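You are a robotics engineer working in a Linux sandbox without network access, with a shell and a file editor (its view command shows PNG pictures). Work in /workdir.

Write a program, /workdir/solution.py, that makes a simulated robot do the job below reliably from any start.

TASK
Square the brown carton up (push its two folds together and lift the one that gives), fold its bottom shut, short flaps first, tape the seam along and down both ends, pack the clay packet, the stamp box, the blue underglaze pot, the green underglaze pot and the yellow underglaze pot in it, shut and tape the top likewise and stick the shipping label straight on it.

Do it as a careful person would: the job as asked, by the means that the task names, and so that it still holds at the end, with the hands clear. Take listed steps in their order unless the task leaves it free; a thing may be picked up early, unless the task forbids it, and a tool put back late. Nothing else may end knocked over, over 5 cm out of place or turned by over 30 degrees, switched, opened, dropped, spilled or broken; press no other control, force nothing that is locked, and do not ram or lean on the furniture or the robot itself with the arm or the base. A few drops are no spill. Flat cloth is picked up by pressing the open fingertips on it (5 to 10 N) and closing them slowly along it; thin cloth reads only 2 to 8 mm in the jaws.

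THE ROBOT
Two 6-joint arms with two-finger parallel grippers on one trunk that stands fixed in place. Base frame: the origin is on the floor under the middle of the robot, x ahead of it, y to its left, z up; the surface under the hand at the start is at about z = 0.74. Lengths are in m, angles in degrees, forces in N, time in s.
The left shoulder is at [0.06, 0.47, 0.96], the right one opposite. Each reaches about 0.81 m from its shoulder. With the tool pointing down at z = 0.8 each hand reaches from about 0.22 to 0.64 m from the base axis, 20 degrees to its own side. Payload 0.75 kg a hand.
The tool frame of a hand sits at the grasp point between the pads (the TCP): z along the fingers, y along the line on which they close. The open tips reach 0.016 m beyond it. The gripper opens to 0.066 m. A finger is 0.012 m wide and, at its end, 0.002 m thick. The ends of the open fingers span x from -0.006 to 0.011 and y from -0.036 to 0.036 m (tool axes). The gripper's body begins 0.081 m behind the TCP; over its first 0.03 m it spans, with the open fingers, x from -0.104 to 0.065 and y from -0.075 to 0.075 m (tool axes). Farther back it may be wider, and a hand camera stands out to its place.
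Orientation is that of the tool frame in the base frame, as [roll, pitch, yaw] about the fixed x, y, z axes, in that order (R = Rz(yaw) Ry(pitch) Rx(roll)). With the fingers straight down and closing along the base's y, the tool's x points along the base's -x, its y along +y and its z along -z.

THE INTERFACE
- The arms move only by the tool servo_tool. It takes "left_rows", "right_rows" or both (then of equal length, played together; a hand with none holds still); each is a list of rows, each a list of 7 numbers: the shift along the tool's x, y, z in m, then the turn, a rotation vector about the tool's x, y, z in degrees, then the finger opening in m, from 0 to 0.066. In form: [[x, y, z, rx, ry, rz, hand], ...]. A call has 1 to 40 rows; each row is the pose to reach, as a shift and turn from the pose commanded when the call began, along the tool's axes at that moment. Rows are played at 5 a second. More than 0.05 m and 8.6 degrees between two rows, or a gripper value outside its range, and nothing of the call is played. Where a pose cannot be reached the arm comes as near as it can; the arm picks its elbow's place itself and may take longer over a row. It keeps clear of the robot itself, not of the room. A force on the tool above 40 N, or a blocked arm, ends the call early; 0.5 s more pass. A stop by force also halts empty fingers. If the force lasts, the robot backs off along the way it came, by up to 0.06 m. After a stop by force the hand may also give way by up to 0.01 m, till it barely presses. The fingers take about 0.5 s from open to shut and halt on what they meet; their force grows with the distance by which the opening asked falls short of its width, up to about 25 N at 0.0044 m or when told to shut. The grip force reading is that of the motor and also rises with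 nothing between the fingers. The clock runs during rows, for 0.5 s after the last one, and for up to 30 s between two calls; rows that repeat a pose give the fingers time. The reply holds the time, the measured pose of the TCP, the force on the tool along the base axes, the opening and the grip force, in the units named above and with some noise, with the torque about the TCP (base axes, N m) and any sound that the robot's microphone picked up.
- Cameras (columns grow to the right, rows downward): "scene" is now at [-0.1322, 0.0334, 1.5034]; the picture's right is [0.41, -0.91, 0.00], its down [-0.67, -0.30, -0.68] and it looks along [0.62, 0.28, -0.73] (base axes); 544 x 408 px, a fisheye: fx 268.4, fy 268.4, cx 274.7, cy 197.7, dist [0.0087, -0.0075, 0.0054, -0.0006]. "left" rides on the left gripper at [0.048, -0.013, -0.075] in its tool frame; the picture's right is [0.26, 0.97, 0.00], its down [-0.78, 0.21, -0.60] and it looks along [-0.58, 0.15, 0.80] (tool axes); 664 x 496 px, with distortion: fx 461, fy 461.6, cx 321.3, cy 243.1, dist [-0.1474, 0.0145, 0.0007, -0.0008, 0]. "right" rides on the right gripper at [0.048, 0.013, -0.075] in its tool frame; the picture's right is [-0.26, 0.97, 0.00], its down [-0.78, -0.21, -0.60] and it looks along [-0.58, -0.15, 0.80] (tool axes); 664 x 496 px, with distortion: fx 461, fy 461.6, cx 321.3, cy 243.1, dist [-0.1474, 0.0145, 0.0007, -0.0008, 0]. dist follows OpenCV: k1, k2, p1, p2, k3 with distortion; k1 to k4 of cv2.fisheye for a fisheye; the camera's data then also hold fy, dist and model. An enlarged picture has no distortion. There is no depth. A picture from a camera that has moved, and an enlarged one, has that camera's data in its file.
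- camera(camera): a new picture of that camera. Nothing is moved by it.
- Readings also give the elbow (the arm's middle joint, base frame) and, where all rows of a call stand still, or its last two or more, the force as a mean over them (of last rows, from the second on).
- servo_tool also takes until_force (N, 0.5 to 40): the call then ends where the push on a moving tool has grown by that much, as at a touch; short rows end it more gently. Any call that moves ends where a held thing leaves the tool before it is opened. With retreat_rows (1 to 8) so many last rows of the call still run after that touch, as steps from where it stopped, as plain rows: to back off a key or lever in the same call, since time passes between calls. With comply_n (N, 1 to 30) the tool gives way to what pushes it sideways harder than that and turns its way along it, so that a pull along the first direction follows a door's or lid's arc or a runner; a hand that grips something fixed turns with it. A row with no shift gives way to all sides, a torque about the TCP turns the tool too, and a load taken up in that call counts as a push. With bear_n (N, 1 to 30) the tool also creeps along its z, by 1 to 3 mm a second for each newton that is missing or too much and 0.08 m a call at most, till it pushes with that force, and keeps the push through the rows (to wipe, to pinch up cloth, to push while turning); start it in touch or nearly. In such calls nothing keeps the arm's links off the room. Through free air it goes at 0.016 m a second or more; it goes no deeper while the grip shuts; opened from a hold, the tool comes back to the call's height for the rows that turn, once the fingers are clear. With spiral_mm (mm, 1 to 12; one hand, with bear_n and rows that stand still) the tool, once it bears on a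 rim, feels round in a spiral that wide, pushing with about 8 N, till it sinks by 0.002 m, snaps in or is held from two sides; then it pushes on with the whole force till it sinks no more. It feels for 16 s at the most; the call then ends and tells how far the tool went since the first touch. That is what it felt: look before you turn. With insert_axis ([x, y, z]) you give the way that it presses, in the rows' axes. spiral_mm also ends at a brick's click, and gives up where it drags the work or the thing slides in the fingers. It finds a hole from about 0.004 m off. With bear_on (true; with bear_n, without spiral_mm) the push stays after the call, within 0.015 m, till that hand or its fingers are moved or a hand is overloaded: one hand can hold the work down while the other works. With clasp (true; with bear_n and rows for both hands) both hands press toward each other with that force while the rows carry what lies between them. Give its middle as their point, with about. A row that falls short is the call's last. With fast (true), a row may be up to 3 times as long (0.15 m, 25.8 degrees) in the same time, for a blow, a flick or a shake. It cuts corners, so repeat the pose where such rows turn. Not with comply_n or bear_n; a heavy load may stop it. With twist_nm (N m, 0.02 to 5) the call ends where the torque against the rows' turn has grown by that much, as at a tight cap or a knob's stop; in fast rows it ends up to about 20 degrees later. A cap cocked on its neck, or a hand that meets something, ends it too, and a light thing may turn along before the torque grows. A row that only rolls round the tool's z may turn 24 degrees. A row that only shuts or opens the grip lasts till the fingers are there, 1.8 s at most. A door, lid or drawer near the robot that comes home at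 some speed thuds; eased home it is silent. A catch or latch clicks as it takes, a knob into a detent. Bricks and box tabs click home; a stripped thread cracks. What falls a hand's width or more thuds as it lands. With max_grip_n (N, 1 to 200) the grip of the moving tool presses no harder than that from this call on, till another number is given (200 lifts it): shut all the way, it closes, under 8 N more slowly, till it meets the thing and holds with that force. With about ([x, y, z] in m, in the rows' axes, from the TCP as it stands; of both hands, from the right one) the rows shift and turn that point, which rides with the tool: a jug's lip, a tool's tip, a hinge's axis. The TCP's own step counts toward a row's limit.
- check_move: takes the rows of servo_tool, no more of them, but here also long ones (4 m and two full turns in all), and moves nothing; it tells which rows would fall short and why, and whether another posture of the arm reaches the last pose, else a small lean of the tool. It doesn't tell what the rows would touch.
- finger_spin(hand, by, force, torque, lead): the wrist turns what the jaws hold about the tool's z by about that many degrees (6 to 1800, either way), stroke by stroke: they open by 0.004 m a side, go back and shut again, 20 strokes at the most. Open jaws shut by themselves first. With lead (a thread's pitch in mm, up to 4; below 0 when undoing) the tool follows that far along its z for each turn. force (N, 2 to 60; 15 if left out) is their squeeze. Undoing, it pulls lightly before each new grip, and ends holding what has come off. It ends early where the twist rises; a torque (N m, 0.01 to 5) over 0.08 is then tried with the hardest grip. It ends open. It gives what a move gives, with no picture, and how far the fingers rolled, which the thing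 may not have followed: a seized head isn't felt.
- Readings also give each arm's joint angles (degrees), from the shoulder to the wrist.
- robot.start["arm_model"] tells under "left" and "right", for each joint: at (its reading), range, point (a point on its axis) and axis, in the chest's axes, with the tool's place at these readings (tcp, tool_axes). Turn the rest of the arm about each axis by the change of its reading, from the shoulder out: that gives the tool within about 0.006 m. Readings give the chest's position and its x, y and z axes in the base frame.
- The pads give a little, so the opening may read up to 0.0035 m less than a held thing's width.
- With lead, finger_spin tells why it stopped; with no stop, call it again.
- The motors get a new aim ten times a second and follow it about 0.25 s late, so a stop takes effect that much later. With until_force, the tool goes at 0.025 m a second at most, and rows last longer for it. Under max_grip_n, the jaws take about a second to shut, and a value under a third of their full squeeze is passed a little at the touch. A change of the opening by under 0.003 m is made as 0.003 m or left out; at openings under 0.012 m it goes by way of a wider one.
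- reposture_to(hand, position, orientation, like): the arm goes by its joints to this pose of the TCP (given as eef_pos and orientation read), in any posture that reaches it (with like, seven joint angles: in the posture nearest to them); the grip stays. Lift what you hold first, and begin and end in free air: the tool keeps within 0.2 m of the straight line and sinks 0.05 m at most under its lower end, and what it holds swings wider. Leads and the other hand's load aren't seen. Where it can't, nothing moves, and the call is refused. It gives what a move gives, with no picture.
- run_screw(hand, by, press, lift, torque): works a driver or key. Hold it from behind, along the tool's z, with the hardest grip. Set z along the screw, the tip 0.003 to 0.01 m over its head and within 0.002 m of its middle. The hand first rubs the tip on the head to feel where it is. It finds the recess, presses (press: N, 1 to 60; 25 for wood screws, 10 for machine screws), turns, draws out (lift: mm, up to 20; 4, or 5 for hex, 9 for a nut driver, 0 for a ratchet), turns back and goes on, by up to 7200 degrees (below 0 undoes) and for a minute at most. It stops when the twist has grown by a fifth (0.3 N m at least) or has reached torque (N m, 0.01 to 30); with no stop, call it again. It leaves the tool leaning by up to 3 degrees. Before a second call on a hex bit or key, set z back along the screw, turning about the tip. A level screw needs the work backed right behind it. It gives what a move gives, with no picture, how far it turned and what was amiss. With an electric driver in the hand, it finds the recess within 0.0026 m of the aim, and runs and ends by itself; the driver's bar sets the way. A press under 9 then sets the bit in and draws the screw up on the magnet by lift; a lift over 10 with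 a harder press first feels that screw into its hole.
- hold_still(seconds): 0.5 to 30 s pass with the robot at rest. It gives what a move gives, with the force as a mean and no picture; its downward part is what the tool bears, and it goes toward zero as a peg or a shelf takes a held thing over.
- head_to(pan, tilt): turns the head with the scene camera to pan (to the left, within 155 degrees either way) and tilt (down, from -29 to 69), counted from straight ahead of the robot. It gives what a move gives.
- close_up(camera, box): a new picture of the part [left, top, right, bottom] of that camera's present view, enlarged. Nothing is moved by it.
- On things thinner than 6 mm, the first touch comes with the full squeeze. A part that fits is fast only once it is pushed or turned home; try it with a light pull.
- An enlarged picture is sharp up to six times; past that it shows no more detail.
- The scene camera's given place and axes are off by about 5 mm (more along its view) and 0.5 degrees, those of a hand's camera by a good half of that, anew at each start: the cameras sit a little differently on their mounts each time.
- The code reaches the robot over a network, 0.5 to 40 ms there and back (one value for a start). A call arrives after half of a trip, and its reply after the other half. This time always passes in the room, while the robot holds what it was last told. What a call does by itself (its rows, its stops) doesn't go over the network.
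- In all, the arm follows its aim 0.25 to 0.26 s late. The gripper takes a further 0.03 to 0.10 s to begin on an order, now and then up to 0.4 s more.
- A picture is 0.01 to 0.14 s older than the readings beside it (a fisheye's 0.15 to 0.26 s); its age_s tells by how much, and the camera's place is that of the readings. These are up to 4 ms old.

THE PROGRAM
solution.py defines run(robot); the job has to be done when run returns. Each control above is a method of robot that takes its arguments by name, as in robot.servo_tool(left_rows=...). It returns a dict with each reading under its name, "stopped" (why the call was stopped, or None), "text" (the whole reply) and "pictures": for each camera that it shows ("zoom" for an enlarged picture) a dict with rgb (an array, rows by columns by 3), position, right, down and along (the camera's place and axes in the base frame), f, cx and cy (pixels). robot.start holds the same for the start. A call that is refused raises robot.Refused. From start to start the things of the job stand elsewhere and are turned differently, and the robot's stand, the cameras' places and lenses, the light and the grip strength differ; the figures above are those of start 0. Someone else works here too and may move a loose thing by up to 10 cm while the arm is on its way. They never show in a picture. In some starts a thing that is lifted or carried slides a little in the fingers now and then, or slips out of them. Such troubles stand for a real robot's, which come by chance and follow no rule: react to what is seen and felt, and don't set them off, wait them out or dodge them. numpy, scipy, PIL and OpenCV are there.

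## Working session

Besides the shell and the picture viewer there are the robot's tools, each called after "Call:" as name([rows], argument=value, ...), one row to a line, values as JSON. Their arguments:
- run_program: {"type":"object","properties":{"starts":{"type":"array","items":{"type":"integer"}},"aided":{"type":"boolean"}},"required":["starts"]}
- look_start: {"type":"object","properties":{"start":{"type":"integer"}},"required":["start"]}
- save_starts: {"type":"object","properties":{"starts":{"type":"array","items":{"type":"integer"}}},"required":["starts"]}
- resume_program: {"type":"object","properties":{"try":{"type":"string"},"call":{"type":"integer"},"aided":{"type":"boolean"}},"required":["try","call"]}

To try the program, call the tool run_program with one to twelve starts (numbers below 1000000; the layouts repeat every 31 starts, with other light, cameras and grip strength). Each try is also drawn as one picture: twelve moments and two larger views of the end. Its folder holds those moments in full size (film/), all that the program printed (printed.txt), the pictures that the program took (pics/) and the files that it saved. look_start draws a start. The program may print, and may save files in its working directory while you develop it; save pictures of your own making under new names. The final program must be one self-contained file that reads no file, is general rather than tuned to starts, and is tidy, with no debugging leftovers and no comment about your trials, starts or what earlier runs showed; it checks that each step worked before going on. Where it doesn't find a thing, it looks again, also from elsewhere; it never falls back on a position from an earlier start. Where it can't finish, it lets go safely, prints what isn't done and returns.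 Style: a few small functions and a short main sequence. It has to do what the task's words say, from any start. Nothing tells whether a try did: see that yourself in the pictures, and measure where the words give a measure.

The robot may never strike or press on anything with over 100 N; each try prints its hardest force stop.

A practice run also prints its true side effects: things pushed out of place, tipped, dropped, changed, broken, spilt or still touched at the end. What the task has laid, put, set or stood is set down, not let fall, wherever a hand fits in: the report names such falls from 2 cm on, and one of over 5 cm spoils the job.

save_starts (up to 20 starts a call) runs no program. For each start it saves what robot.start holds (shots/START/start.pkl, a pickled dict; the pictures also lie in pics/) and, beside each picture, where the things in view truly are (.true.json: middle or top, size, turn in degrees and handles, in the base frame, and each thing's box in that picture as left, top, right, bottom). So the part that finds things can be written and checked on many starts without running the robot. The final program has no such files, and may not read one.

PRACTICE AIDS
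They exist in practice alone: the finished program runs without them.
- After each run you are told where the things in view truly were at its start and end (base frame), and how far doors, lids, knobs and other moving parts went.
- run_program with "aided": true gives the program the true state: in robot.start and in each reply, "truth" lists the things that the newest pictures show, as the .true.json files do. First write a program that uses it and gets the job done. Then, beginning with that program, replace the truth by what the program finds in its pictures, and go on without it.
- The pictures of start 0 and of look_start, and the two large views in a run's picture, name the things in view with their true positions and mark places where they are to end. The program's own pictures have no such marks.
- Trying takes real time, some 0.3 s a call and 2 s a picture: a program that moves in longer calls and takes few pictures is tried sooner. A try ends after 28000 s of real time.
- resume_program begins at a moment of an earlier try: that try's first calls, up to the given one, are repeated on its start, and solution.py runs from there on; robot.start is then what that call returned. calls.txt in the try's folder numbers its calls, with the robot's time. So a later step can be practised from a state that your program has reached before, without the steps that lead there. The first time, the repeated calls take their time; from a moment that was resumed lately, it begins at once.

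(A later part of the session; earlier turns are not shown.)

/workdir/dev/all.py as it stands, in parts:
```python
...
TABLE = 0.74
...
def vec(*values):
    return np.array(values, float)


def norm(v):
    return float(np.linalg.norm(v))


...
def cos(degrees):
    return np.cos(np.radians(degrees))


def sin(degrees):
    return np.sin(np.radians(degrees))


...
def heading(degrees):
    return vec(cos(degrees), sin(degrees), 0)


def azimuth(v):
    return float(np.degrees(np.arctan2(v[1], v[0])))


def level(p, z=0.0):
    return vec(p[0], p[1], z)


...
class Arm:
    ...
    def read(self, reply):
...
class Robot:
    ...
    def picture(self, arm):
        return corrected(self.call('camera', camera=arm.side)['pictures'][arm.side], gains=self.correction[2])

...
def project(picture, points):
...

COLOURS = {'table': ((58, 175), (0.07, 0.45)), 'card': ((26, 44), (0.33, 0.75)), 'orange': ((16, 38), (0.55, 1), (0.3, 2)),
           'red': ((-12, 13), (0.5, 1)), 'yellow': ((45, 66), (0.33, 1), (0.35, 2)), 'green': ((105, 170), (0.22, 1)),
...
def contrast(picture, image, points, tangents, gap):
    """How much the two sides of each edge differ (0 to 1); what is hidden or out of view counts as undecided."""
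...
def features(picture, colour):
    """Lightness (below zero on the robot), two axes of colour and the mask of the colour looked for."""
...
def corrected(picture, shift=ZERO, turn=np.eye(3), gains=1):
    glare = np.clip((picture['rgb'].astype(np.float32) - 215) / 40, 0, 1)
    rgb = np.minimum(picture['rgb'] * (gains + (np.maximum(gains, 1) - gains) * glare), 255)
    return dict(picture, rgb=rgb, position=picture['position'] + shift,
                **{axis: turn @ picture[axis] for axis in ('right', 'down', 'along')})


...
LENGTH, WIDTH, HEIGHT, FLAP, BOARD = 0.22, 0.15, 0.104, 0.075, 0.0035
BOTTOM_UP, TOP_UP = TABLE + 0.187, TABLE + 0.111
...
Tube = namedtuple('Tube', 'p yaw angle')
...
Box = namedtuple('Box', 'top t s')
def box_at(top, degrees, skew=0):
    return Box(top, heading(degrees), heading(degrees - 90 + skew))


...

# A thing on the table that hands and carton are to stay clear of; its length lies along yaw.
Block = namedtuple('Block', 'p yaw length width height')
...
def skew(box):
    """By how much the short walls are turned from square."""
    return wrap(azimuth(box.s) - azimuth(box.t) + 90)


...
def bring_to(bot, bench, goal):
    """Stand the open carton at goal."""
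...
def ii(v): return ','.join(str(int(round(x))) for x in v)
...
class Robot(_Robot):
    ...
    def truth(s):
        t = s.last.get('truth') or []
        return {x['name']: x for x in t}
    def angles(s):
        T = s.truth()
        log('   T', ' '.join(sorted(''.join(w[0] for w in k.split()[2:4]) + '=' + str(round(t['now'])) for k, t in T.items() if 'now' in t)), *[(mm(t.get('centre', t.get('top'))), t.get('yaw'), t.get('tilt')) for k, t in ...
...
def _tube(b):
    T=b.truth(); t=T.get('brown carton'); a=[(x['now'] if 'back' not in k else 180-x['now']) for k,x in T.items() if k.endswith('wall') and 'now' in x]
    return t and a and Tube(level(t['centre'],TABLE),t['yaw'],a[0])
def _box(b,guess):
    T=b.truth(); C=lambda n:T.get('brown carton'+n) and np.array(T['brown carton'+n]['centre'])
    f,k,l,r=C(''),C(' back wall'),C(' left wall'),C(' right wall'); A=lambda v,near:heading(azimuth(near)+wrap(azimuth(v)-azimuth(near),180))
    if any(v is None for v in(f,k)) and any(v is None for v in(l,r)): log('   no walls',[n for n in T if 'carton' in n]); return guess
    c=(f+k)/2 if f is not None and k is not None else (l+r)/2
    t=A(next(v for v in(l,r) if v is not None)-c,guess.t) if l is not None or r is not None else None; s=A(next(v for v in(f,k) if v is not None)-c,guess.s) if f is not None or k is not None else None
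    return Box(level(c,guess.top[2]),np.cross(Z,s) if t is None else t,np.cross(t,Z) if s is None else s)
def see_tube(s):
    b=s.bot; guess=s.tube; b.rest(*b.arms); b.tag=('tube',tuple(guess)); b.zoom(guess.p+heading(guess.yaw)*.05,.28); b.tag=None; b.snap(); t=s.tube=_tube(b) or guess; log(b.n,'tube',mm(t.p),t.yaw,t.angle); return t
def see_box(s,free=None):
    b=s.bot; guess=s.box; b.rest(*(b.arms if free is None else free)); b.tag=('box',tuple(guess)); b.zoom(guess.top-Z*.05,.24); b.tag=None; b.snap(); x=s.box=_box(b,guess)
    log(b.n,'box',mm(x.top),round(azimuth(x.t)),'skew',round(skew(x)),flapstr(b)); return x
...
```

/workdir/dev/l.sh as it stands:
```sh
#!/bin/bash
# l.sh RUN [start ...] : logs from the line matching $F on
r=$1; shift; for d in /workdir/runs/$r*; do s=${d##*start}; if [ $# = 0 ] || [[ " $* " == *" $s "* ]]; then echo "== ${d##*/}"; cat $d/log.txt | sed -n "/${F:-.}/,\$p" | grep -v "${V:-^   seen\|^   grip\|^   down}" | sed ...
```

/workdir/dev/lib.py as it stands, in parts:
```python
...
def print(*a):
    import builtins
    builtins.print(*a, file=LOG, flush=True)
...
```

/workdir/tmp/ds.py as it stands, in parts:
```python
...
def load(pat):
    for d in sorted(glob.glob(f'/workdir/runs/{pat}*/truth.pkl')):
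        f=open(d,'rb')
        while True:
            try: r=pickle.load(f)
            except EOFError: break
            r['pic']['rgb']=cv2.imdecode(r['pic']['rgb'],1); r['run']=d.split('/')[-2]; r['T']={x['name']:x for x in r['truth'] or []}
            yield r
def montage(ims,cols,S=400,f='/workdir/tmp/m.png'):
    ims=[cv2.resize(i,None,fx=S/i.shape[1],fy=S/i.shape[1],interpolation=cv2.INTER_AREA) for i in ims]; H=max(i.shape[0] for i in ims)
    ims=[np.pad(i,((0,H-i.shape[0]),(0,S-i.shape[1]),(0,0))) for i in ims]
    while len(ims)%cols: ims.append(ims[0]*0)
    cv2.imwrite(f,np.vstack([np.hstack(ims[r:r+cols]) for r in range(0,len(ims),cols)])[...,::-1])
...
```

```bash
cd /workdir; F='## open' W=150 N=200 V='^   seen\|^   grip\|^   down\|^   push\|^   82' dev/l.sh 076 3 21 | head -130
```

```text
== 076_start21
## open 93
96 flat 135,-207,0 -88
103 flat 15,-7,0 -59
110 flat 5,-6,0 -84
   T bw=178 lw=2 ('336,-67,742', -84.0, 0) ('287,-71,818', -84.0, None)
   T bw=97 lw=83 ('340,-65,743', -85.0, 1) ('291,-70,819', -85.0, None)
122 tube 337,-52,740 -85.0 33.0
   astride L p325,65,757 e-2,-3,1 r0,1,0 f-3,4,2 w0 | R p356,-280,831 e-1,3,0 r0,0,0 f1,0,0 w22 |
   T bw=147 lw=33 ('337,-51,742', -85.0, 0) ('288,-55,818', -85.0, None)
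   60.0 L p324,64,757 e-2,-6,3 r0,0,-1 f0,0,2 w0 | R p351,-226,874 e-2,2,-1 r0,1,0 f-1,-1,-4 w34 |
   T bw=122 lw=58 ('336,-51,744', -85.0, 1) ('287,-54,821', -85.0, None)
   80 L p325,66,756 e-2,-6,3 r0,0,0 f0,0,2 w0 | R p346,-181,886 e-3,1,-2 r0,0,0 f-2,-5,2 w48 |
   T bw=103 lw=77 ('336,-49,742', -85.0, 0) ('286,-54,818', -85.0, None)
   96 L p325,67,756 e-1,-5,3 r0,0,0 f2,1,6 w0 | R p344,-140,886 e-1,-2,-4 r0,1,0 f-4,-7,10 w64 |
   T bw=88 lw=92 ('335,-49,742', -85.0, 0) ('286,-54,819', -85.0, None)
   T bw=84 lw=96 rw=96 ('335,-49,742', -85.0, 0) ('286,-54,818', -85.0, None)
   T bw=46 lw=134 rw=134 ('333,-51,742', -85.0, 0) ('283,-55,818', -85.0, None)
   135 R p334,-56,853 e-3,2,-2 r0,0,0 f0,1,16 w66 |
   T bw=45 lw=135 rw=135 ('333,-52,742', -85.0, 0) ('283,-56,818', -85.0, None)
   T bw=45 lw=135 rw=135 ('333,-52,742', -85.0, 0) ('283,-56,818', -85.0, None)
138 tube 335,-59,740 -85.0 91.0
## stand 138
   pinch R p239,-67,920 e5,0,4 r0,0,0 f1,-2,0 w4 |
   T bb=-19 bw=88 lw=92 rw=92 ('331,-59,742', -84.0, 1)
   T bb=-12 bw=166 fb=2 lb=-1 rb=-2 rw=14 ('309,-136,840', -82.0, 39) ('287,-91,916', -82.0, None)
## bring 145
148 box 406,-152,927 -153 skew 0 bb=-14
FAILURE a pose is out of reach [('main', 1512), ('<lambda>', 1506), ('bring_to', 886), ('pinch_short_flaps', 851), ('swing', 269)]
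== 076_start3
## open 68
71 flat 53,-18,0 -11
78 flat 9,-2,0 -77
85 flat 8,2,0 -88
   T bw=178 lw=2 ('392,-55,742', -91.0, 0) ('342,-55,818', -91.0, None)
   T bw=93 lw=87 ('397,-59,743', -93.0, 1) ('347,-58,820', -93.0, None)
97 tube 394,-47,740 -91.0 35.599999999999994
   astride L p394,67,756 e-2,-7,1 r0,0,0 f0,2,2 w0 | R p388,-272,834 e-2,3,-3 r0,0,1 f-3,-2,1 w22 |
   T bw=146 lw=34 ('395,-49,742', -91.0, 0) ('345,-48,818', -91.0, None)
   60.0 L p394,70,755 e-2,-6,0 r0,-1,-1 f1,2,3 w0 | R p388,-224,870 e-3,0,-5 r0,0,0 f-1,-3,-2 w35 |
   T bw=122 lw=58 ('396,-49,742', -92.0, 0) ('347,-47,818', -92.0, None)
   80 L p394,73,754 e-2,-5,1 r0,0,0 f1,1,3 w0 | R p389,-176,885 e-2,1,-2 r0,0,0 f-5,-5,5 w48 |
   T bw=101 lw=79 ('397,-49,742', -92.0, 0) ('347,-48,818', -92.0, None)
   96 L p392,75,749 e-4,-3,-4 r0,0,0 f0,3,2 w0 | R p391,-134,885 e-2,-1,-5 r0,1,0 f-3,-5,12 w65 |
   T bw=85 lw=95 ('397,-49,742', -92.0, 0) ('347,-47,818', -92.0, None)
   T bw=80 lw=100 rw=100 ('397,-45,742', -93.0, 0) ('348,-43,818', -93.0, None)
   T bw=45 lw=135 rw=135 ('395,-44,742', -93.0, 0) ('346,-41,818', -93.0, None)
   135 R p392,-53,851 e-2,0,-5 r0,0,0 f-1,-2,18 w65 |
   T bw=45 lw=135 rw=135 ('396,-43,742', -93.0, 0) ('346,-41,818', -93.0, None)
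   T bw=45 lw=135 rw=135 ('396,-43,742', -93.0, 0) ('346,-41,818', -93.0, None)
113 tube 396,-51,740 -93.0 91.1
## stand 113
   pinch R p298,-46,922 e4,0,6 r0,-1,0 f0,2,2 w3 |
   T bb=-20 bw=90 lw=90 rw=90 ('396,-49,742', -94.0, 0)
   T bb=-27 bw=94 lw=86 rw=86 ('255,-182,814', -51.0, 20) ('244,-205,902', -51.0, None)
## bring 120
   no walls ['brown carton', 'brown carton inside', 'brown carton right bottom flap', 'brown carton front bottom flap', 'brown carton right wall']
123 box 390,-90,927 138 skew 0 
## spread 123
   T bb=-2 bt=-1 bw=69 fb=-8 lw=111 rb=-8 rw=111 ('320,-94,871', -85.0, 90) ('397,-88,921', -85.0, None)
   no walls ['brown carton', 'brown carton inside', 'brown carton right bottom flap', 'brown carton right wall', 'brown carton front bottom flap']
131 box 390,-90,927 138 skew 0 
## shut 131
   ! 134 shut>fold_short_flaps stopped in row 13 (right hand): the held thing left the tool
134 L p352,-39,940 e0,0,0 r0,0,0 f2,-2,2 w15 | R p445,-132,934 e0,0,0 r0,0,0 f-2,-1,2 w14 |
   T bb=-2 bw=64 fb=-5 ft=6 lw=116 rb=-9 rw=116 ('334,-64,871', -103.0, 90) ('409,-81,921', -103.0, None)
   ! 138 shut>fold_short_flaps stopped in row 4 (left hand): the held thing left the tool
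138 L p346,-37,934 e0,0,0 r0,0,0 f0,-1,0 w14 | R p449,-137,935 e0,0,0 r0,0,0 f1,0,0 w14 |
   no walls ['brown carton', 'brown carton inside', 'brown carton right bottom flap', 'brown carton right wall', 'brown carton front bottom flap']
142 box 390,-90,927 138 skew 0 rb=-8
   T bb=11 bt=4 bw=160 fb=-1 lw=20 rb=-21 rw=20 ('286,-94,871', -5.0, 90) ('293,-18,921', -5.0, None)
149 box 358,-72,927 174 skew -68 bb=11 bt=4 rb=-21
## tape 152
   gun 441,-553,769 10 0,0,0 0
   gun grip R p474,-549,764 e-1,-1,-3 r0,0,0 f0,0,2 w23 |
164 box 364,-92,927 -157 skew -42 rb=-12
straighten 60 115
   ! no IK 168 right 1 491,-59,1173 d 0.619 tape>roll_tape>go
-70,0,50 100 true -106,102,60 be 89 read -104,95,46 w 0.0217 l:10,-16,-60 bb=2 bt=1 fb=-1 lb=1 lw=52 rb=-12
   ! no IK 169 right 0 510,-51,1172 d 0.654 tape>roll_tape>go
-160,0,50 104 true -97,93,51 be 91 read -105,95,49 w 0.0217 l:11,-16,-58 bb=2 bt=1 fb=-1 lb=1 lw=52 rb=-12
   ! no IK 170 right 0 588,-17,1150 d 0.721 tape>roll_tape>go
-160,0,-40 108 true -117,117,-36 be 94 read -123,118,-37 w 0.0217 l:18,-21,-60 bb=2 bt=1 fb=-1 lb=1 lw=53 rb=-12
   ! no IK 171 right 0 592,-15,1073 d 0.697 tape>roll_tape>anchor>go
-154,0,-40 108 true -110,113,-57 be 96 read -117,112,-59 w 0.0217 l:18,-21,-60 bb=2 bt=1 fb=-1 lb=1 lw=53 rb=-12
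   ! no IK 172 right 0 586,-17,1073 d 0.692 tape>roll_tape>anchor>go
-148,0,-40 108 true -105,108,-57 be 96 read -111,108,-59 w 0.0217 l:18,-21,-60 bb=2 bt=1 fb=-1 lb=1 lw=53 rb=-12
   ! no IK 173 right 0 581,-19,1073 d 0.686 tape>roll_tape>anchor>go
-142,0,-40 108 true -99,104,-58 be 95 read -105,104,-60 w 0.0217 l:19,-21,-60 bb=2 bt=1 fb=-1 lb=1 lw=53 rb=-12
   ! no IK 174 right 0 575,-22,1073 d 0.681 tape>roll_tape>anchor>go
-136,0,-40 108 true -95,101,-59 be 95 read -100,101,-61 w 0.0217 l:25,-23,-60 bb=2 bt=1 fb=-1 lb=1 lw=53 rb=-12
   ! no IK 175 right 0 570,-24,1073 d 0.675 tape>roll_tape>anchor>go
-130,0,-40 108 true -90,96,-59 be 96 read -96,97,-61 w 0.0217 l:27,-24,-60 bb=2 bt=1 fb=-1 lb=1 lw=52 rb=-12
   ! no IK 176 right 0 564,-27,1073 d 0.67 tape>roll_tape>anchor>go
-124,0,-40 108 true -86,92,-61 be 95 read -91,92,-62 w 0.0217 l:28,-25,-60 bb=2 bt=1 fb=-1 lb=1 lw=50 rb=-12
   ! no IK 177 right 0 559,-29,1073 d 0.665 tape>roll_tape>anchor>go
-118,0,-40 108 true -81,88,-62 be 95 read -86,88,-63 w 0.0217 l:30,-26,-60 bb=2 bt=1 fb=-1 lb=1 lw=48 rb=-12
   ! no IK 178 right 0 553,-31,1073 d 0.659 tape>roll_tape>anchor>go
-112,0,-40 108 true -74,83,-64 be 95 read -80,84,-64 w 0.0217 l:32,-26,-60 bb=2 bt=1 fb=-1 lb=1 lw=45 rb=-12
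   ! no IK 179 right 0 548,-34,1073 d 0.654 tape>roll_tape>anchor>go
-106,0,-40 108 true -69,80,-62 be 95 read -74,81,-63 w 0.0217 l:34,-27,-60 bb=2 bt=1 fb=-1 lb=1 lw=42 rb=-12
   ! no IK 180 right 0 542,-36,1073 d 0.649 tape>roll_tape>anchor>go
-100,0,-40 108 true -62,77,-63 be 95 read -68,77,-64 w 0.0217 l:38,-27,-60 bb=2 bt=1 fb=-1 lb=1 lw=39 rb=-12
   ! no IK 181 right 0 537,-39,1073 d 0.643 tape>roll_tape>anchor>go
-94,0,-40 108 true -57,72,-64 be 95 read -63,74,-64 w 0.0217 l:40,-27,-60 bb=2 bt=1 fb=-1 lb=1 lw=37 rb=-12
   ! no IK 182 right 0 531,-41,1073 d 0.638 tape>roll_tape>anchor>go
-88,0,-40 108 true -53,70,-65 be 94 read -56,70,-65 w 0.0217 l:44,-27,-60 bb=2 bt=1 fb=-1 lb=1 lw=34 rb=-12
FAILURE the tape does not take [('main', 1512), ('tape', 1200), ('roll_tape', 1159), ('anchor', 1135)]
```

```bash
cd /workdir; ls runs/076_start7/pics | tail -32 | tr '\n' ' '; python3 - <<'E'
import pickle,sys
sys.path.insert(0,'tmp')
import numpy as np,cv2
ims=[]
for s in (7,10,3,21):
    f=open(f'runs/076_start{s}/truth.pkl','rb'); R=[]
    while True:
        try: R.append(pickle.load(f))
        except EOFError: break
    r=[x for x in R if x['tag'] and x['tag'][0]=='box'][0]
    ims.append(cv2.resize(cv2.imdecode(r['pic']['rgb'],1)[...,::-1],(450,450)))
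    print(s,[(t['name'][13:],t.get('centre'),t.get('yaw'),t.get('now')) for t in r['truth'] if 'carton' in t['name'] and 'flap' not in t['name']])
cv2.imwrite('tmp/m.png',np.hstack(ims))
E
cat dev/e7.py | head -60
```

```text
129_scene.json 129_scene.png 140_zoom.json 140_zoom.png 141_scene.json 141_scene.png 149_zoom.json 149_zoom.png 150_scene.json 150_scene.png 156_zoom.json 156_zoom.png 160_zoom.json 160_zoom.png 161_scene.json 161_scene.png 167_zoom.json 167_zoom.png 168_zoom.json 168_zoom.png 169_scene.json 169_scene.png 173_zoom.json 173_zoom.png 183_zoom.json 183_zoom.png 184_scene.json 184_scene.png 186_zoom.json 186_zoom.png 187_scene.json 187_scene.png 7 [('', [0.287, -0.103, 0.871], -46.0, None), ('inside', None, -46.0, None), ('right wall', [0.435, -0.155, 0.871], None, 67.9)]
10 [('', [0.278, -0.106, 0.871], -49.0, None), ('inside', None, -49.0, None), ('right wall', [0.422, -0.163, 0.871], None, 70.2)]
3 [('', [0.298, -0.131, 0.871], -47.0, None), ('inside', None, -47.0, None), ('right wall', [0.437, -0.169, 0.871], None, 82.6)]
21 [('', [0.397, -0.134, 0.742], -63.0, None), ('back wall', [0.415, -0.17, 0.89], None, 105.5)]
def main(b):
    L,R=b.arms; b.quiet=True
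    b.fly({R:Way(R.goal.p+Z*.05,push=ZERO)}); b.look(-12,48)
    c=vec(.444,-.171,TABLE); f0=-3; f1=45
    def hand(P,az,be,e,grip,r=.05,off=ZERO):
        f=heading(az); H=P-sloped(f,be)*.187+sloped(f,be-90)*.155; z=sloped(f,e)
        return Way(H-z*r+off,frame(z,x=np.cross(f,Z)),grip)
    P0=c+heading(f0)*.131
    w=hand(P0,f0,0,25,.066,.11,-Z*.035)
    b.swing({R:w._replace(p=w.p+Z*.1),L:Way(vec(.3,.4,1.05),DOWN)}); b.fly({R:w,L:Way()}); b.fly({R:hand(P0,f0,0,25,.066,.05,-Z*.018),L:Way()},.06)
    b.move({R:[hand(P0,f0,0,25,.02),hand(P0,f0,0,25,0),Way(),Way()]},.03)
    end=vec(.395,-.05,TABLE); P1=end-heading(f1)*.079
    b.move({R:[hand(P0,f0,15,40,0),hand((P0+P1)/2,(f0+f1)/2,24,52,0),hand(P1,f1+2,26,52,0),hand(P1,f1,27,52,0)]}); b.angles()
    b.move({R:[hand(P1,f1,be,e,0,.05,-Z*dz) for be,e,dz in((35,54,.007),(45,58,.009),(60,62,.009),(75,63,.006),(90,64,0))]})
    b.move({R:[Way(grip=.04),Way()]}); b.fly({R:hand(P1,f1,90,64,.04,.14)}); b.fly({R:Way(R.goal.p-Y*.15)}); b.zoom(end+Z*.13,.25); b.angles()
    b.quiet=False
    def see():
        b.picture('scene'); T=b.truth().get('brown carton inside'); box=box_at(level(T['top'],.927),T['yaw']+180) if T else box_at(level(end,.927),135); b.mem['box']=tuple(box); return box
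    fold_short_flaps(b,see()); b.angles(); box=see(); fold_long_flaps(b,box); hold_long_flaps(b,box); b.angles(); b.zoom(box.top,.2)
```

View /workdir/tmp/m.png

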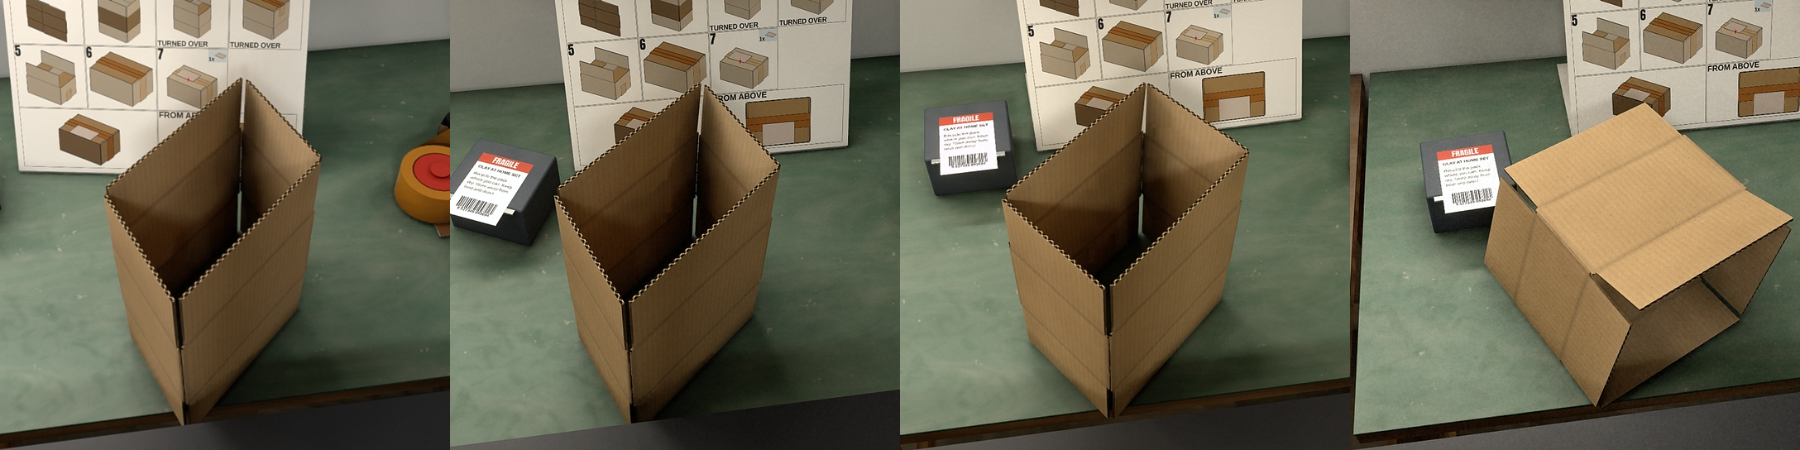

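```bash
cd /workdir
cat tmp/ds.py; cat dev/b.sh; cat dev/mockx.py; cat dev/mock.py | head -80
```

```text
import sys,glob,pickle; sys.path.insert(0,'/workdir/dev')
import cv2,numpy as np
def load(pat):
    for d in sorted(glob.glob(f'/workdir/runs/{pat}*/truth.pkl')):
        f=open(d,'rb')
        while True:
            try: r=pickle.load(f)
            except EOFError: break
            r['pic']['rgb']=cv2.imdecode(r['pic']['rgb'],1); r['run']=d.split('/')[-2]; r['T']={x['name']:x for x in r['truth'] or []}
            yield r
def montage(ims,cols,S=400,f='/workdir/tmp/m.png'):
    ims=[cv2.resize(i,None,fx=S/i.shape[1],fy=S/i.shape[1],interpolation=cv2.INTER_AREA) for i in ims]; H=max(i.shape[0] for i in ims)
    ims=[np.pad(i,((0,H-i.shape[0]),(0,S-i.shape[1]),(0,0))) for i in ims]
    while len(ims)%cols: ims.append(ims[0]*0)
    cv2.imwrite(f,np.vstack([np.hstack(ims[r:r+cols]) for r in range(0,len(ims),cols)])[...,::-1])
import json
def starts(cam='scene'):
    for s in range(31):
        st=pickle.load(open(f'/workdir/shots/{s}/start.pkl','rb')); T={}
        for f in glob.glob(f'/workdir/shots/{s}/pics/*.true.json'):
            t=json.load(open(f)); t=t['things'] if isinstance(t,dict) else t
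            for x in t: T[x['name']]=x
        p=st['pictures'][cam]
        for k in('position','right','down','along'): p[k]=np.array(p[k])
        yield dict(run=str(s),pic=p,T=T,cam=cam,n=0,start=st)
cv2.imwrite('/workdir/tmp/m.png',np.zeros((8,8,3),np.uint8))
#!/bin/bash
# b.sh NAME [RUN CALL]
cd /workdir; cat dev/p?_*.py dev/dbg.py > dev/all.py; cat dev/all.py dev/$1.py > solution.py
if [ -n "$2" ]; then python3 - "$2" "$3" <<'PY'
import sys,glob,pickle
sys.path.insert(0,'/workdir/dev')
d=sorted(glob.glob(f'/workdir/runs/{sys.argv[1]}*'))[0]
f=open(d+'/state.pkl','rb'); st=[]
while True:
    try: st.append(pickle.load(f))
    except EOFError: break
st=[x for x in st if x['n']==int(sys.argv[2])][-1]
open('/workdir/solution.py','a').write(f'\nRESUME = {pickle.dumps(st)!r}\n'); print(d)
PY
fi
python3 -m py_compile solution.py
def slide(bot,flat,goal,spots,f=S.__dict__.setdefault('slide0',S.slide_flat)): f(bot,flat,goal,spots); bot.bench.flat=goal
S.slide_flat=slide
def st(s):
    s.bot.rest(*s.bot.arms); s.k=getattr(s,'k',0)+1; s.tube=s.tube._replace(angle=32 if s.k==1 else 89); return s.tube
S.Bench.see_tube=st; S.Bench.tube=S.Bench.box=None
def sb(s,free=None): s.bot.rest(*(s.bot.arms if free is None else free)); return s.box
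S.Bench.see_box=sb
S.rep=lambda *a:None
S.Roller.straighten=lambda s:None
S.Roller.anchor=lambda s:s.go(S.X*(-.124-s.at[0]),push=S.X*3)
def fe(s,step): s.go(step/S.norm(step)*((.02-s.at[2]) if step[2] else (.125-s.at[0])))
S.Roller.find_edge=fe
S.Roller.bear=lambda s,push:s.go(S.Z*(.012-s.at[2]) if push[2] else S.ZERO,push=push)
# kinematic dry run of solution.py with layouts as perception: mock.py STARTS [q]
import sys,os,pickle,runpy,numpy as np,importlib.util,time
from scipy.spatial.transform import Rotation as Ro
os.chdir('/workdir/tmp'); spec=importlib.util.spec_from_file_location('sol','/workdir/solution.py'); S=importlib.util.module_from_spec(spec); spec.loader.exec_module(S); g=S.__dict__
Ls=pickle.load(open('layouts.pkl','rb'))
class Api:
    def __init__(s,n):
        s.start=pickle.load(open(f'/workdir/shots/{n}/start.pkl','rb')); s.t=0
        s.k={k:g['Arm'](k,s.start) for k in('left','right')}
        s.c={k:(a.p,a.R) for k,a in s.k.items()}; s.w={k:.066 for k in s.k}
        if g.get('RESUME'):
            st=pickle.loads(g['RESUME'])
            for k in s.k: s.c[k]=st[k]['command']; s.k[k].q=st[k]['q']
    def reply(s):
        r=dict(stopped=None,text='',pictures={})
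        for k,(p,R) in s.c.items():
            q=s.k[k].solve(p,R,s.k[k].q); s.k[k].q=s.k[k].q if q is None else q
            r.update({k+'_eef_pos':p,k+'_orientation':Ro.from_matrix(R).as_euler('xyz',degrees=True),k+'_contact_force':np.zeros(3),k+'_width':s.w[k],k+'_joint angles':np.insert(s.k[k].q,2,0)})
        return r
    def servo_tool(s,**kw):
        for k in s.k:
            rows=kw.get(k+'_rows')
            if rows:
                assert len(rows)<=40,len(rows); a=np.array([[0]*7]+rows,float); assert a[1:,6].min()>=0 and a[:,6].max()<=.066
                assert np.linalg.norm(np.diff(a[:,:3],axis=0),axis=1).max()<=.05
                Q=Ro.from_rotvec(a[:,3:6],degrees=True); m=np.degrees((Q[:-1].inv()*Q[1:]).magnitude()).max(); assert m<=8.6,m
                p,R=s.c[k]; lo=999; fast=0
                for row,Qi in zip(a[1:],Q[1:]):
                    q=s.k[k].solve(p+R@row[:3],R@Qi.as_matrix(),s.k[k].q)
                    if q is not None: fast=max(fast,abs(q-s.k[k].q).max()); s.k[k].q=q; lo=min(lo,abs(q[4]))
                if fast>25: g['log']('   ! wrist',k,'min q5',round(lo),'step',round(fast),where())
                s.c[k]=(p+R@a[-1,:3],R@Q[-1].as_matrix()); s.w[k]=a[-1,6]; n=len(rows)
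        s.t+=n/5+.5
        return s.reply()
    def __getattr__(s,n): return lambda **kw:s.reply()
def where():
    import traceback; return [(f.name,f.lineno) for f in traceback.extract_stack() if 'solution' in f.filename and f.name not in('run','main','play','move','call','fly','swing','<genexpr>')]
def patch(l):
    P=lambda v:S.Place(*v)
    def init(s,bot):
        s.bot=bot; bot.rest(*bot.arms); s.near,s.left=l['table']; s.label=P(l['label']); s.flat=P(l['flat']); s.goods={k:P(v) for k,v in l['goods'].items()}; s.gun=P(l['gun'] or (S.vec(.564,-.617,.769),-2))
    S.Bench.__init__=init; S.Bench.see_good=lambda s,n,*a:s.goods[n]; S.Bench.see_flat=lambda s:s.flat; S.Bench.see_gun=lambda s:s.gun
    S.Robot.zoom=S.Robot.picture=S.Robot.look=S.Robot.snap=lambda *a:None
    S.fit_good=lambda pic,name,gs,*a:gs[0]; S.holds=lambda *a:True; S.Arm.trim=lambda s:None; S.Arm.compensate0=getattr(S.Arm,'compensate0',S.Arm.compensate)
    def comp(s,way): s.compensate0(way); return way.p,way.R
    S.Arm.compensate=comp
    if os.path.exists('/workdir/dev/mockx.py'): exec(open('/workdir/dev/mockx.py').read(),dict(S=S,l=l,np=np))
for n in (range(31) if sys.argv[1]=='all' else eval(sys.argv[1]+',')):
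    patch(Ls[n]); S.LOG=None; api=Api(n); g['run'](api); S.LOG and S.LOG.close()
    t=open('log.txt').read().split('\n'); pat=tuple(os.environ.get('G','').split('|')) if os.environ.get('G') else ()
    print(n,f'{api.t:.0f}s',*[l for l in t if l.startswith(('   !','FAIL')+pat) or (len(sys.argv)>2 and l[:1].isdigit())],sep='\n' if len(sys.argv)>2 else ' ')
```

```bash
cd /workdir; python3 - <<'E'
import re
s=open('dev/p0_base.py').read()
s=s.replace("return vec(cos(degrees), sin(degrees), 0)","return X * cos(degrees) + Y * sin(degrees)")
open('dev/p0_base.py','w').write(s)
s=open('dev/p1_sight.py').read()
new='''def carton_faces(foot, t, s, up, height, flaps):
    """A corner and two sides of each wall and each upper flap, for many cartons at once. A flap's angle counts inward."""
    corners = [foot + t * i * (LENGTH + BOARD) / 2 + s * j * (WIDTH + BOARD) / 2 for i, j in ((1, 1), (-1, 1), (-1, -1), (1, -1), (1, 1))]
    faces = []
    for k, (a, b) in enumerate(zip(corners, corners[1:])):
        rise, angle = up * (height - 0.004 * (k % 2)), flaps[:, k:k + 1]
        inward = np.cross(b - a, up) / norm((b - a)[0])
        faces += [(a, b - a, rise), (a + rise, b - a, FLAP * (up * cos(angle) + inward * sin(angle)))]
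    return np.array([np.broadcast_arrays(*face) for face in faces]).transpose(2, 0, 1, 3)


def standing(z, numbers):
    """The numbers are x, y, the seam's heading, the skew and the four flaps' angles."""
    box = box_at(numbers[:, :2] @ [X, Y] + Z * TABLE, numbers[:, 2:3], numbers[:, 3:4])
    return carton_faces(*box, Z, z - TABLE, numbers[:, 4:])


def lying(numbers):
    """The numbers are those of a Tube."""
    yaw, angle = numbers[:, 2:3], numbers[:, 3:4]
    s, up = heading(yaw) * cos(angle) + Z * sin(angle), heading(yaw - 90)
    foot = numbers[:, :2] @ [X, Y] + Z * (TABLE + BOARD) + s * WIDTH / 2 - up * 0.131
    return carton_faces(foot, heading(yaw), s, up, BOTTOM_UP - TABLE, 0 * numbers)


def edge_fit(picture, image, faces, gap):
    """How much better than chance the edges that the faces leave in view show in the picture."""
    steps = (np.arange(7) + 0.5) / 7
    marks = np.array([(1, *pair) for step in steps for pair in ((step, 0), (step, 1), (0, step), (1, step))])
    points = (marks @ faces).reshape(len(faces), -1, 3)
    tangents = (np.tile([Y, Y, Z, Z], (len(steps), 1)) @ faces).reshape(points.shape)
    sides = np.concatenate([faces[:, :, 1:], np.cross(faces[:, :, 1:2], faces[:, :, 2:])], axis=2)
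    eye, seen = ((p - faces[:, :, :1]) @ np.linalg.inv(sides) for p in (picture['position'], points[:, None]))
    share = eye[..., 2:] / (eye[..., 2:] - seen[..., 2:] + 1e-9)
    hidden = (share[..., 0] < 0.995) & (abs((eye + (seen - eye) * share)[..., :2] - 0.5).max(axis=-1) < 0.5)
    return np.mean((contrast(picture, image, points, tangents, gap) - 0.35) * ~hidden.any(axis=1), axis=1)


def outline_fit(picture, image, faces):
    """How much more card than other things the faces cover in the picture, as a share of the carton's size."""
    gain = cv2.resize((image[..., 3] / 7.5 - 1) * (image[..., 0] > 0), None, fx=0.25, fy=0.25, interpolation=cv2.INTER_AREA)
    corners = project(picture, np.array([(1, 0, 0), (1, 1, 0), (1, 1, 1), (1, 0, 1)]) @ faces)
    gains = []
    for quads in np.int32(corners.reshape(len(faces), -1, 4, 2) * 4 - 6):
        cover = np.zeros(gain.shape, np.uint8)
        for quad in quads:
            cv2.fillConvexPoly(cover, quad, 1, shift=4)
        gains.append(gain[cover > 0].sum())
    return np.array(gains) / (0.25 * 0.25 * picture['f'] / norm(faces[0, 0, 0] - picture['position'])) ** 2


def fit_carton(picture, faces_of, guess, spread):
    """The numbers, about spread from the guess, at which faces_of(numbers) is most like the picture, and how well its edges show."""
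    image, random = features(picture, 'taped card'), np.random.default_rng(0)
    middle, scatter = np.zeros(len(guess)), np.eye(len(guess))
    for gap in np.geomspace(0.009, 0.0015, 24):
        tries = random.multivariate_normal(middle, scatter, 250)
        faces = faces_of(guess + tries * spread)
        edges = edge_fit(picture, image, faces, gap)
        scores = edges + outline_fit(picture, image, faces) * gap * 40 - 0.0005 * np.sum(tries ** 2, axis=1)
        best = np.argsort(-scores)[:25]
        scatter = 0.5 * scatter + 0.5 * (tries[best] - middle).T @ (tries[best] - middle) / len(best)
        middle = tries[best].mean(axis=0)
    return guess + middle * spread, edges[best].mean()


'''
s=s.replace("# A thing on the table that hands and carton",new+"# A thing on the table that hands and carton")
s=s.replace("COLOURS = {'table': ((58, 175), (0.07, 0.45)), 'card': ((26, 44), (0.33, 0.75)), ","COLOURS = {'table': ((58, 175), (0.07, 0.45)), 'card': ((26, 44), (0.33, 0.75)), 'taped card': ((15, 46), (0.3, 1), (0.03, 2)),\n           ")
open('dev/p1_sight.py','w').write(s)
s=open('dev/dbg.py').read()
a=s.index('def _box(b,guess):'); b=s.index('def see_tube(s):')
s=s[:a]+'''def _box(T,guess):
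    C=lambda n:T.get('brown carton'+n) and np.array(T['brown carton'+n]['centre']); y=(T.get('brown carton') or T.get('brown carton inside') or {}).get('yaw')
    a=[(x['now'] if 'back' not in k else 180-x['now']) for k,x in T.items() if k.endswith('wall') and 'now' in x]
    if y is None or not a: return None
    up=1 if guess.top[2]>.9 else -1; u=heading(y); n=heading(y+90*up); v=heading(y+a[0]*up)
    cs=[c+d for c,d in((C(''),v*.075+n*.00175),(C(' back wall'),-v*.075-n*.00175),(C(' left wall'),u*.1117),(C(' right wall'),-u*.1117)) if c is not None]
    A=lambda v,near:v*np.sign(v@near)
    return Box(level(np.mean(cs,axis=0),guess.top[2]),A(u,guess.t),A(v,guess.s))
'''+s[b:]
s=s.replace("x=s.box=_box(b,guess)","x=s.box=_box(b.truth(),guess) or guess")
open('dev/dbg.py','w').write(s)
E
dev/b.sh full
cat > tmp/tc.py <<'E'
import sys,time; sys.path.insert(0,'/workdir/tmp')
from ds import *
import all as S
from all import *
from multiprocessing import Pool
def draw(pic,faces):
    im=np.ascontiguousarray(np.clip(pic['rgb'],0,255).astype(np.uint8))
    c=project(pic,np.array([(1,0,0),(1,1,0),(1,1,1),(1,0,1)])@faces[0]).reshape(-1,4,2)
    cv2.polylines(im,list(np.int32(c*16)),True,(0,255,255),1,cv2.LINE_AA,4); return im
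def one(r):
    pic=corrected(r['pic'],*r['correction']); rng=np.random.default_rng(r['n']); t0=time.time()
    if r['tag'][0]=='tube':
        class B: truth=lambda s:r['T']
        t=S._tube(B())
        if not t: return
        tr=vec(*t.p[:2],t.yaw,t.angle); sp=vec(.03,.03,8,25); g=tr+rng.uniform(-1,1,4)*sp*1.3; g[3]=np.clip(g[3],5,130)
        x,sc=fit_carton(pic,lying,g,sp); F=lying(x[None]); fl=''
    else:
        gb=Box(*r['tag'][1]); t=S._box(r['T'],gb)
        if not t: return
        tr=vec(*t.top[:2],azimuth(t.t),skew(t),0,0,0,0); sp=vec(.03,.03,12,15,15,15,15,15); g=tr+rng.uniform(-1,1,8)*sp*vec(1.3,1.3,1.3,1.3,0,0,0,0)
        x,sc=fit_carton(pic,partial(standing,t.top[2]),g,sp); F=standing(t.top[2],x[None]); fl=' '.join(''.join(w[0] for w in k.split()[2:4])+'='+str(round(t['now'])) for k,t in r['T'].items() if 'now' in t and 'wall' not in k and abs(t['now'])>2)
    e=x-tr
    return f"{r['run']} {r['n']} {r['tag'][0]} true {tr[3]:.0f} err {e[0]*1000:.0f},{e[1]*1000:.0f} {e[2]:.1f} {e[3]:.1f} sc {sc:.3f} {ii(x[4:])} {fl} {time.time()-t0:.1f}s",draw(pic,F)
if __name__=='__main__':
    R=[r for p in sys.argv[1:] for r in load(p) if r['tag'] and r['T']]
    out=[o for o in Pool(8).map(one,R) if o]
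    print('\n'.join(o[0] for o in out)); montage([o[1] for o in out][:24],6,300)
E
nproc; OMP_NUM_THREADS=1 python3 tmp/tc.py 076
```

```text
2
076_start10 88 tube true 34 err -5,0 -0.6 5.2 sc 0.017   15.1s
076_start10 104 tube true 91 err 3,23 0.6 -7.9 sc 0.063   16.1s
076_start10 114 box true -20 err 3,3 -0.9 -0.1 sc 0.076 1,0,3,1  15.3s
076_start10 122 box true 8 err 2,3 -0.3 -0.5 sc 0.077 -2,-1,0,0  14.9s
076_start10 133 box true 9 err 2,3 0.7 -1.2 sc 0.047 -1,-42,42,-2 rb=-42 fb=46 16.7s
076_start10 140 box true -30 err 29,10 -2.9 -0.8 sc -0.066 -8,-16,13,3 rb=20 lb=-20 fb=40 bb=-8 15.9s
076_start10 154 box true -23 err 1,2 -0.3 -1.0 sc 0.051 -4,6,37,-1 lb=-12 fb=34 rb=5 17.2s
076_start21 121 tube true 33 err -3,1 -0.3 3.1 sc 0.026   15.9s
076_start21 137 tube true 91 err -0,8 0.5 -2.8 sc 0.100   13.4s
076_start21 147 box true -16 err -56,-24 -0.3 18.5 sc -0.047 -13,41,-26,-14 bb=-14 14.9s
076_start3 96 tube true 36 err -3,-2 -0.3 4.4 sc 0.042   13.8s
076_start3 112 tube true 91 err -1,-0 0.3 0.3 sc 0.089   13.9s
076_start3 122 box true -7 err 1,0 0.2 -0.2 sc 0.073 2,-1,1,0  14.3s
076_start3 130 box true 9 err 1,1 -0.1 -0.4 sc 0.101 1,-2,-1,0  13.4s
076_start3 141 box true 2 err 1,1 -1.2 -0.2 sc 0.072 -1,-8,-3,0 rb=-8 14.0s
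076_start3 148 box true -70 err -7,-5 -3.6 4.1 sc 0.054 -1,-12,1,-1 bb=11 rb=-21 bt=4 14.1s
076_start3 163 box true -44 err 2,1 -0.9 1.7 sc 0.063 1,-10,-2,0  12.8s
076_start7 88 tube true 33 err -6,-2 0.3 4.7 sc 0.038   13.7s
076_start7 104 tube true 91 err 0,-0 0.5 0.2 sc 0.080   13.2s
076_start7 114 box true -22 err 1,1 -0.8 -0.2 sc 0.083 1,-1,2,1  13.3s
076_start7 122 box true 8 err 2,1 -0.1 -0.5 sc 0.088 -1,-2,0,1  12.8s
076_start7 132 box true 1 err 1,1 0.0 -0.1 sc 0.093 -3,-8,-5,0 rb=-7 fb=-6 13.1s
076_start7 139 box true -80 err 1,1 -2.5 6.1 sc 0.035 -6,6,-4,4 fb=-3 lb=4 rb=-7 ft=-3 12.6s
076_start7 153 box true -88 err 38,-8 4.0 -5.7 sc 0.040 17,-18,-16,16 fb=-4 lb=4 11.9s
```

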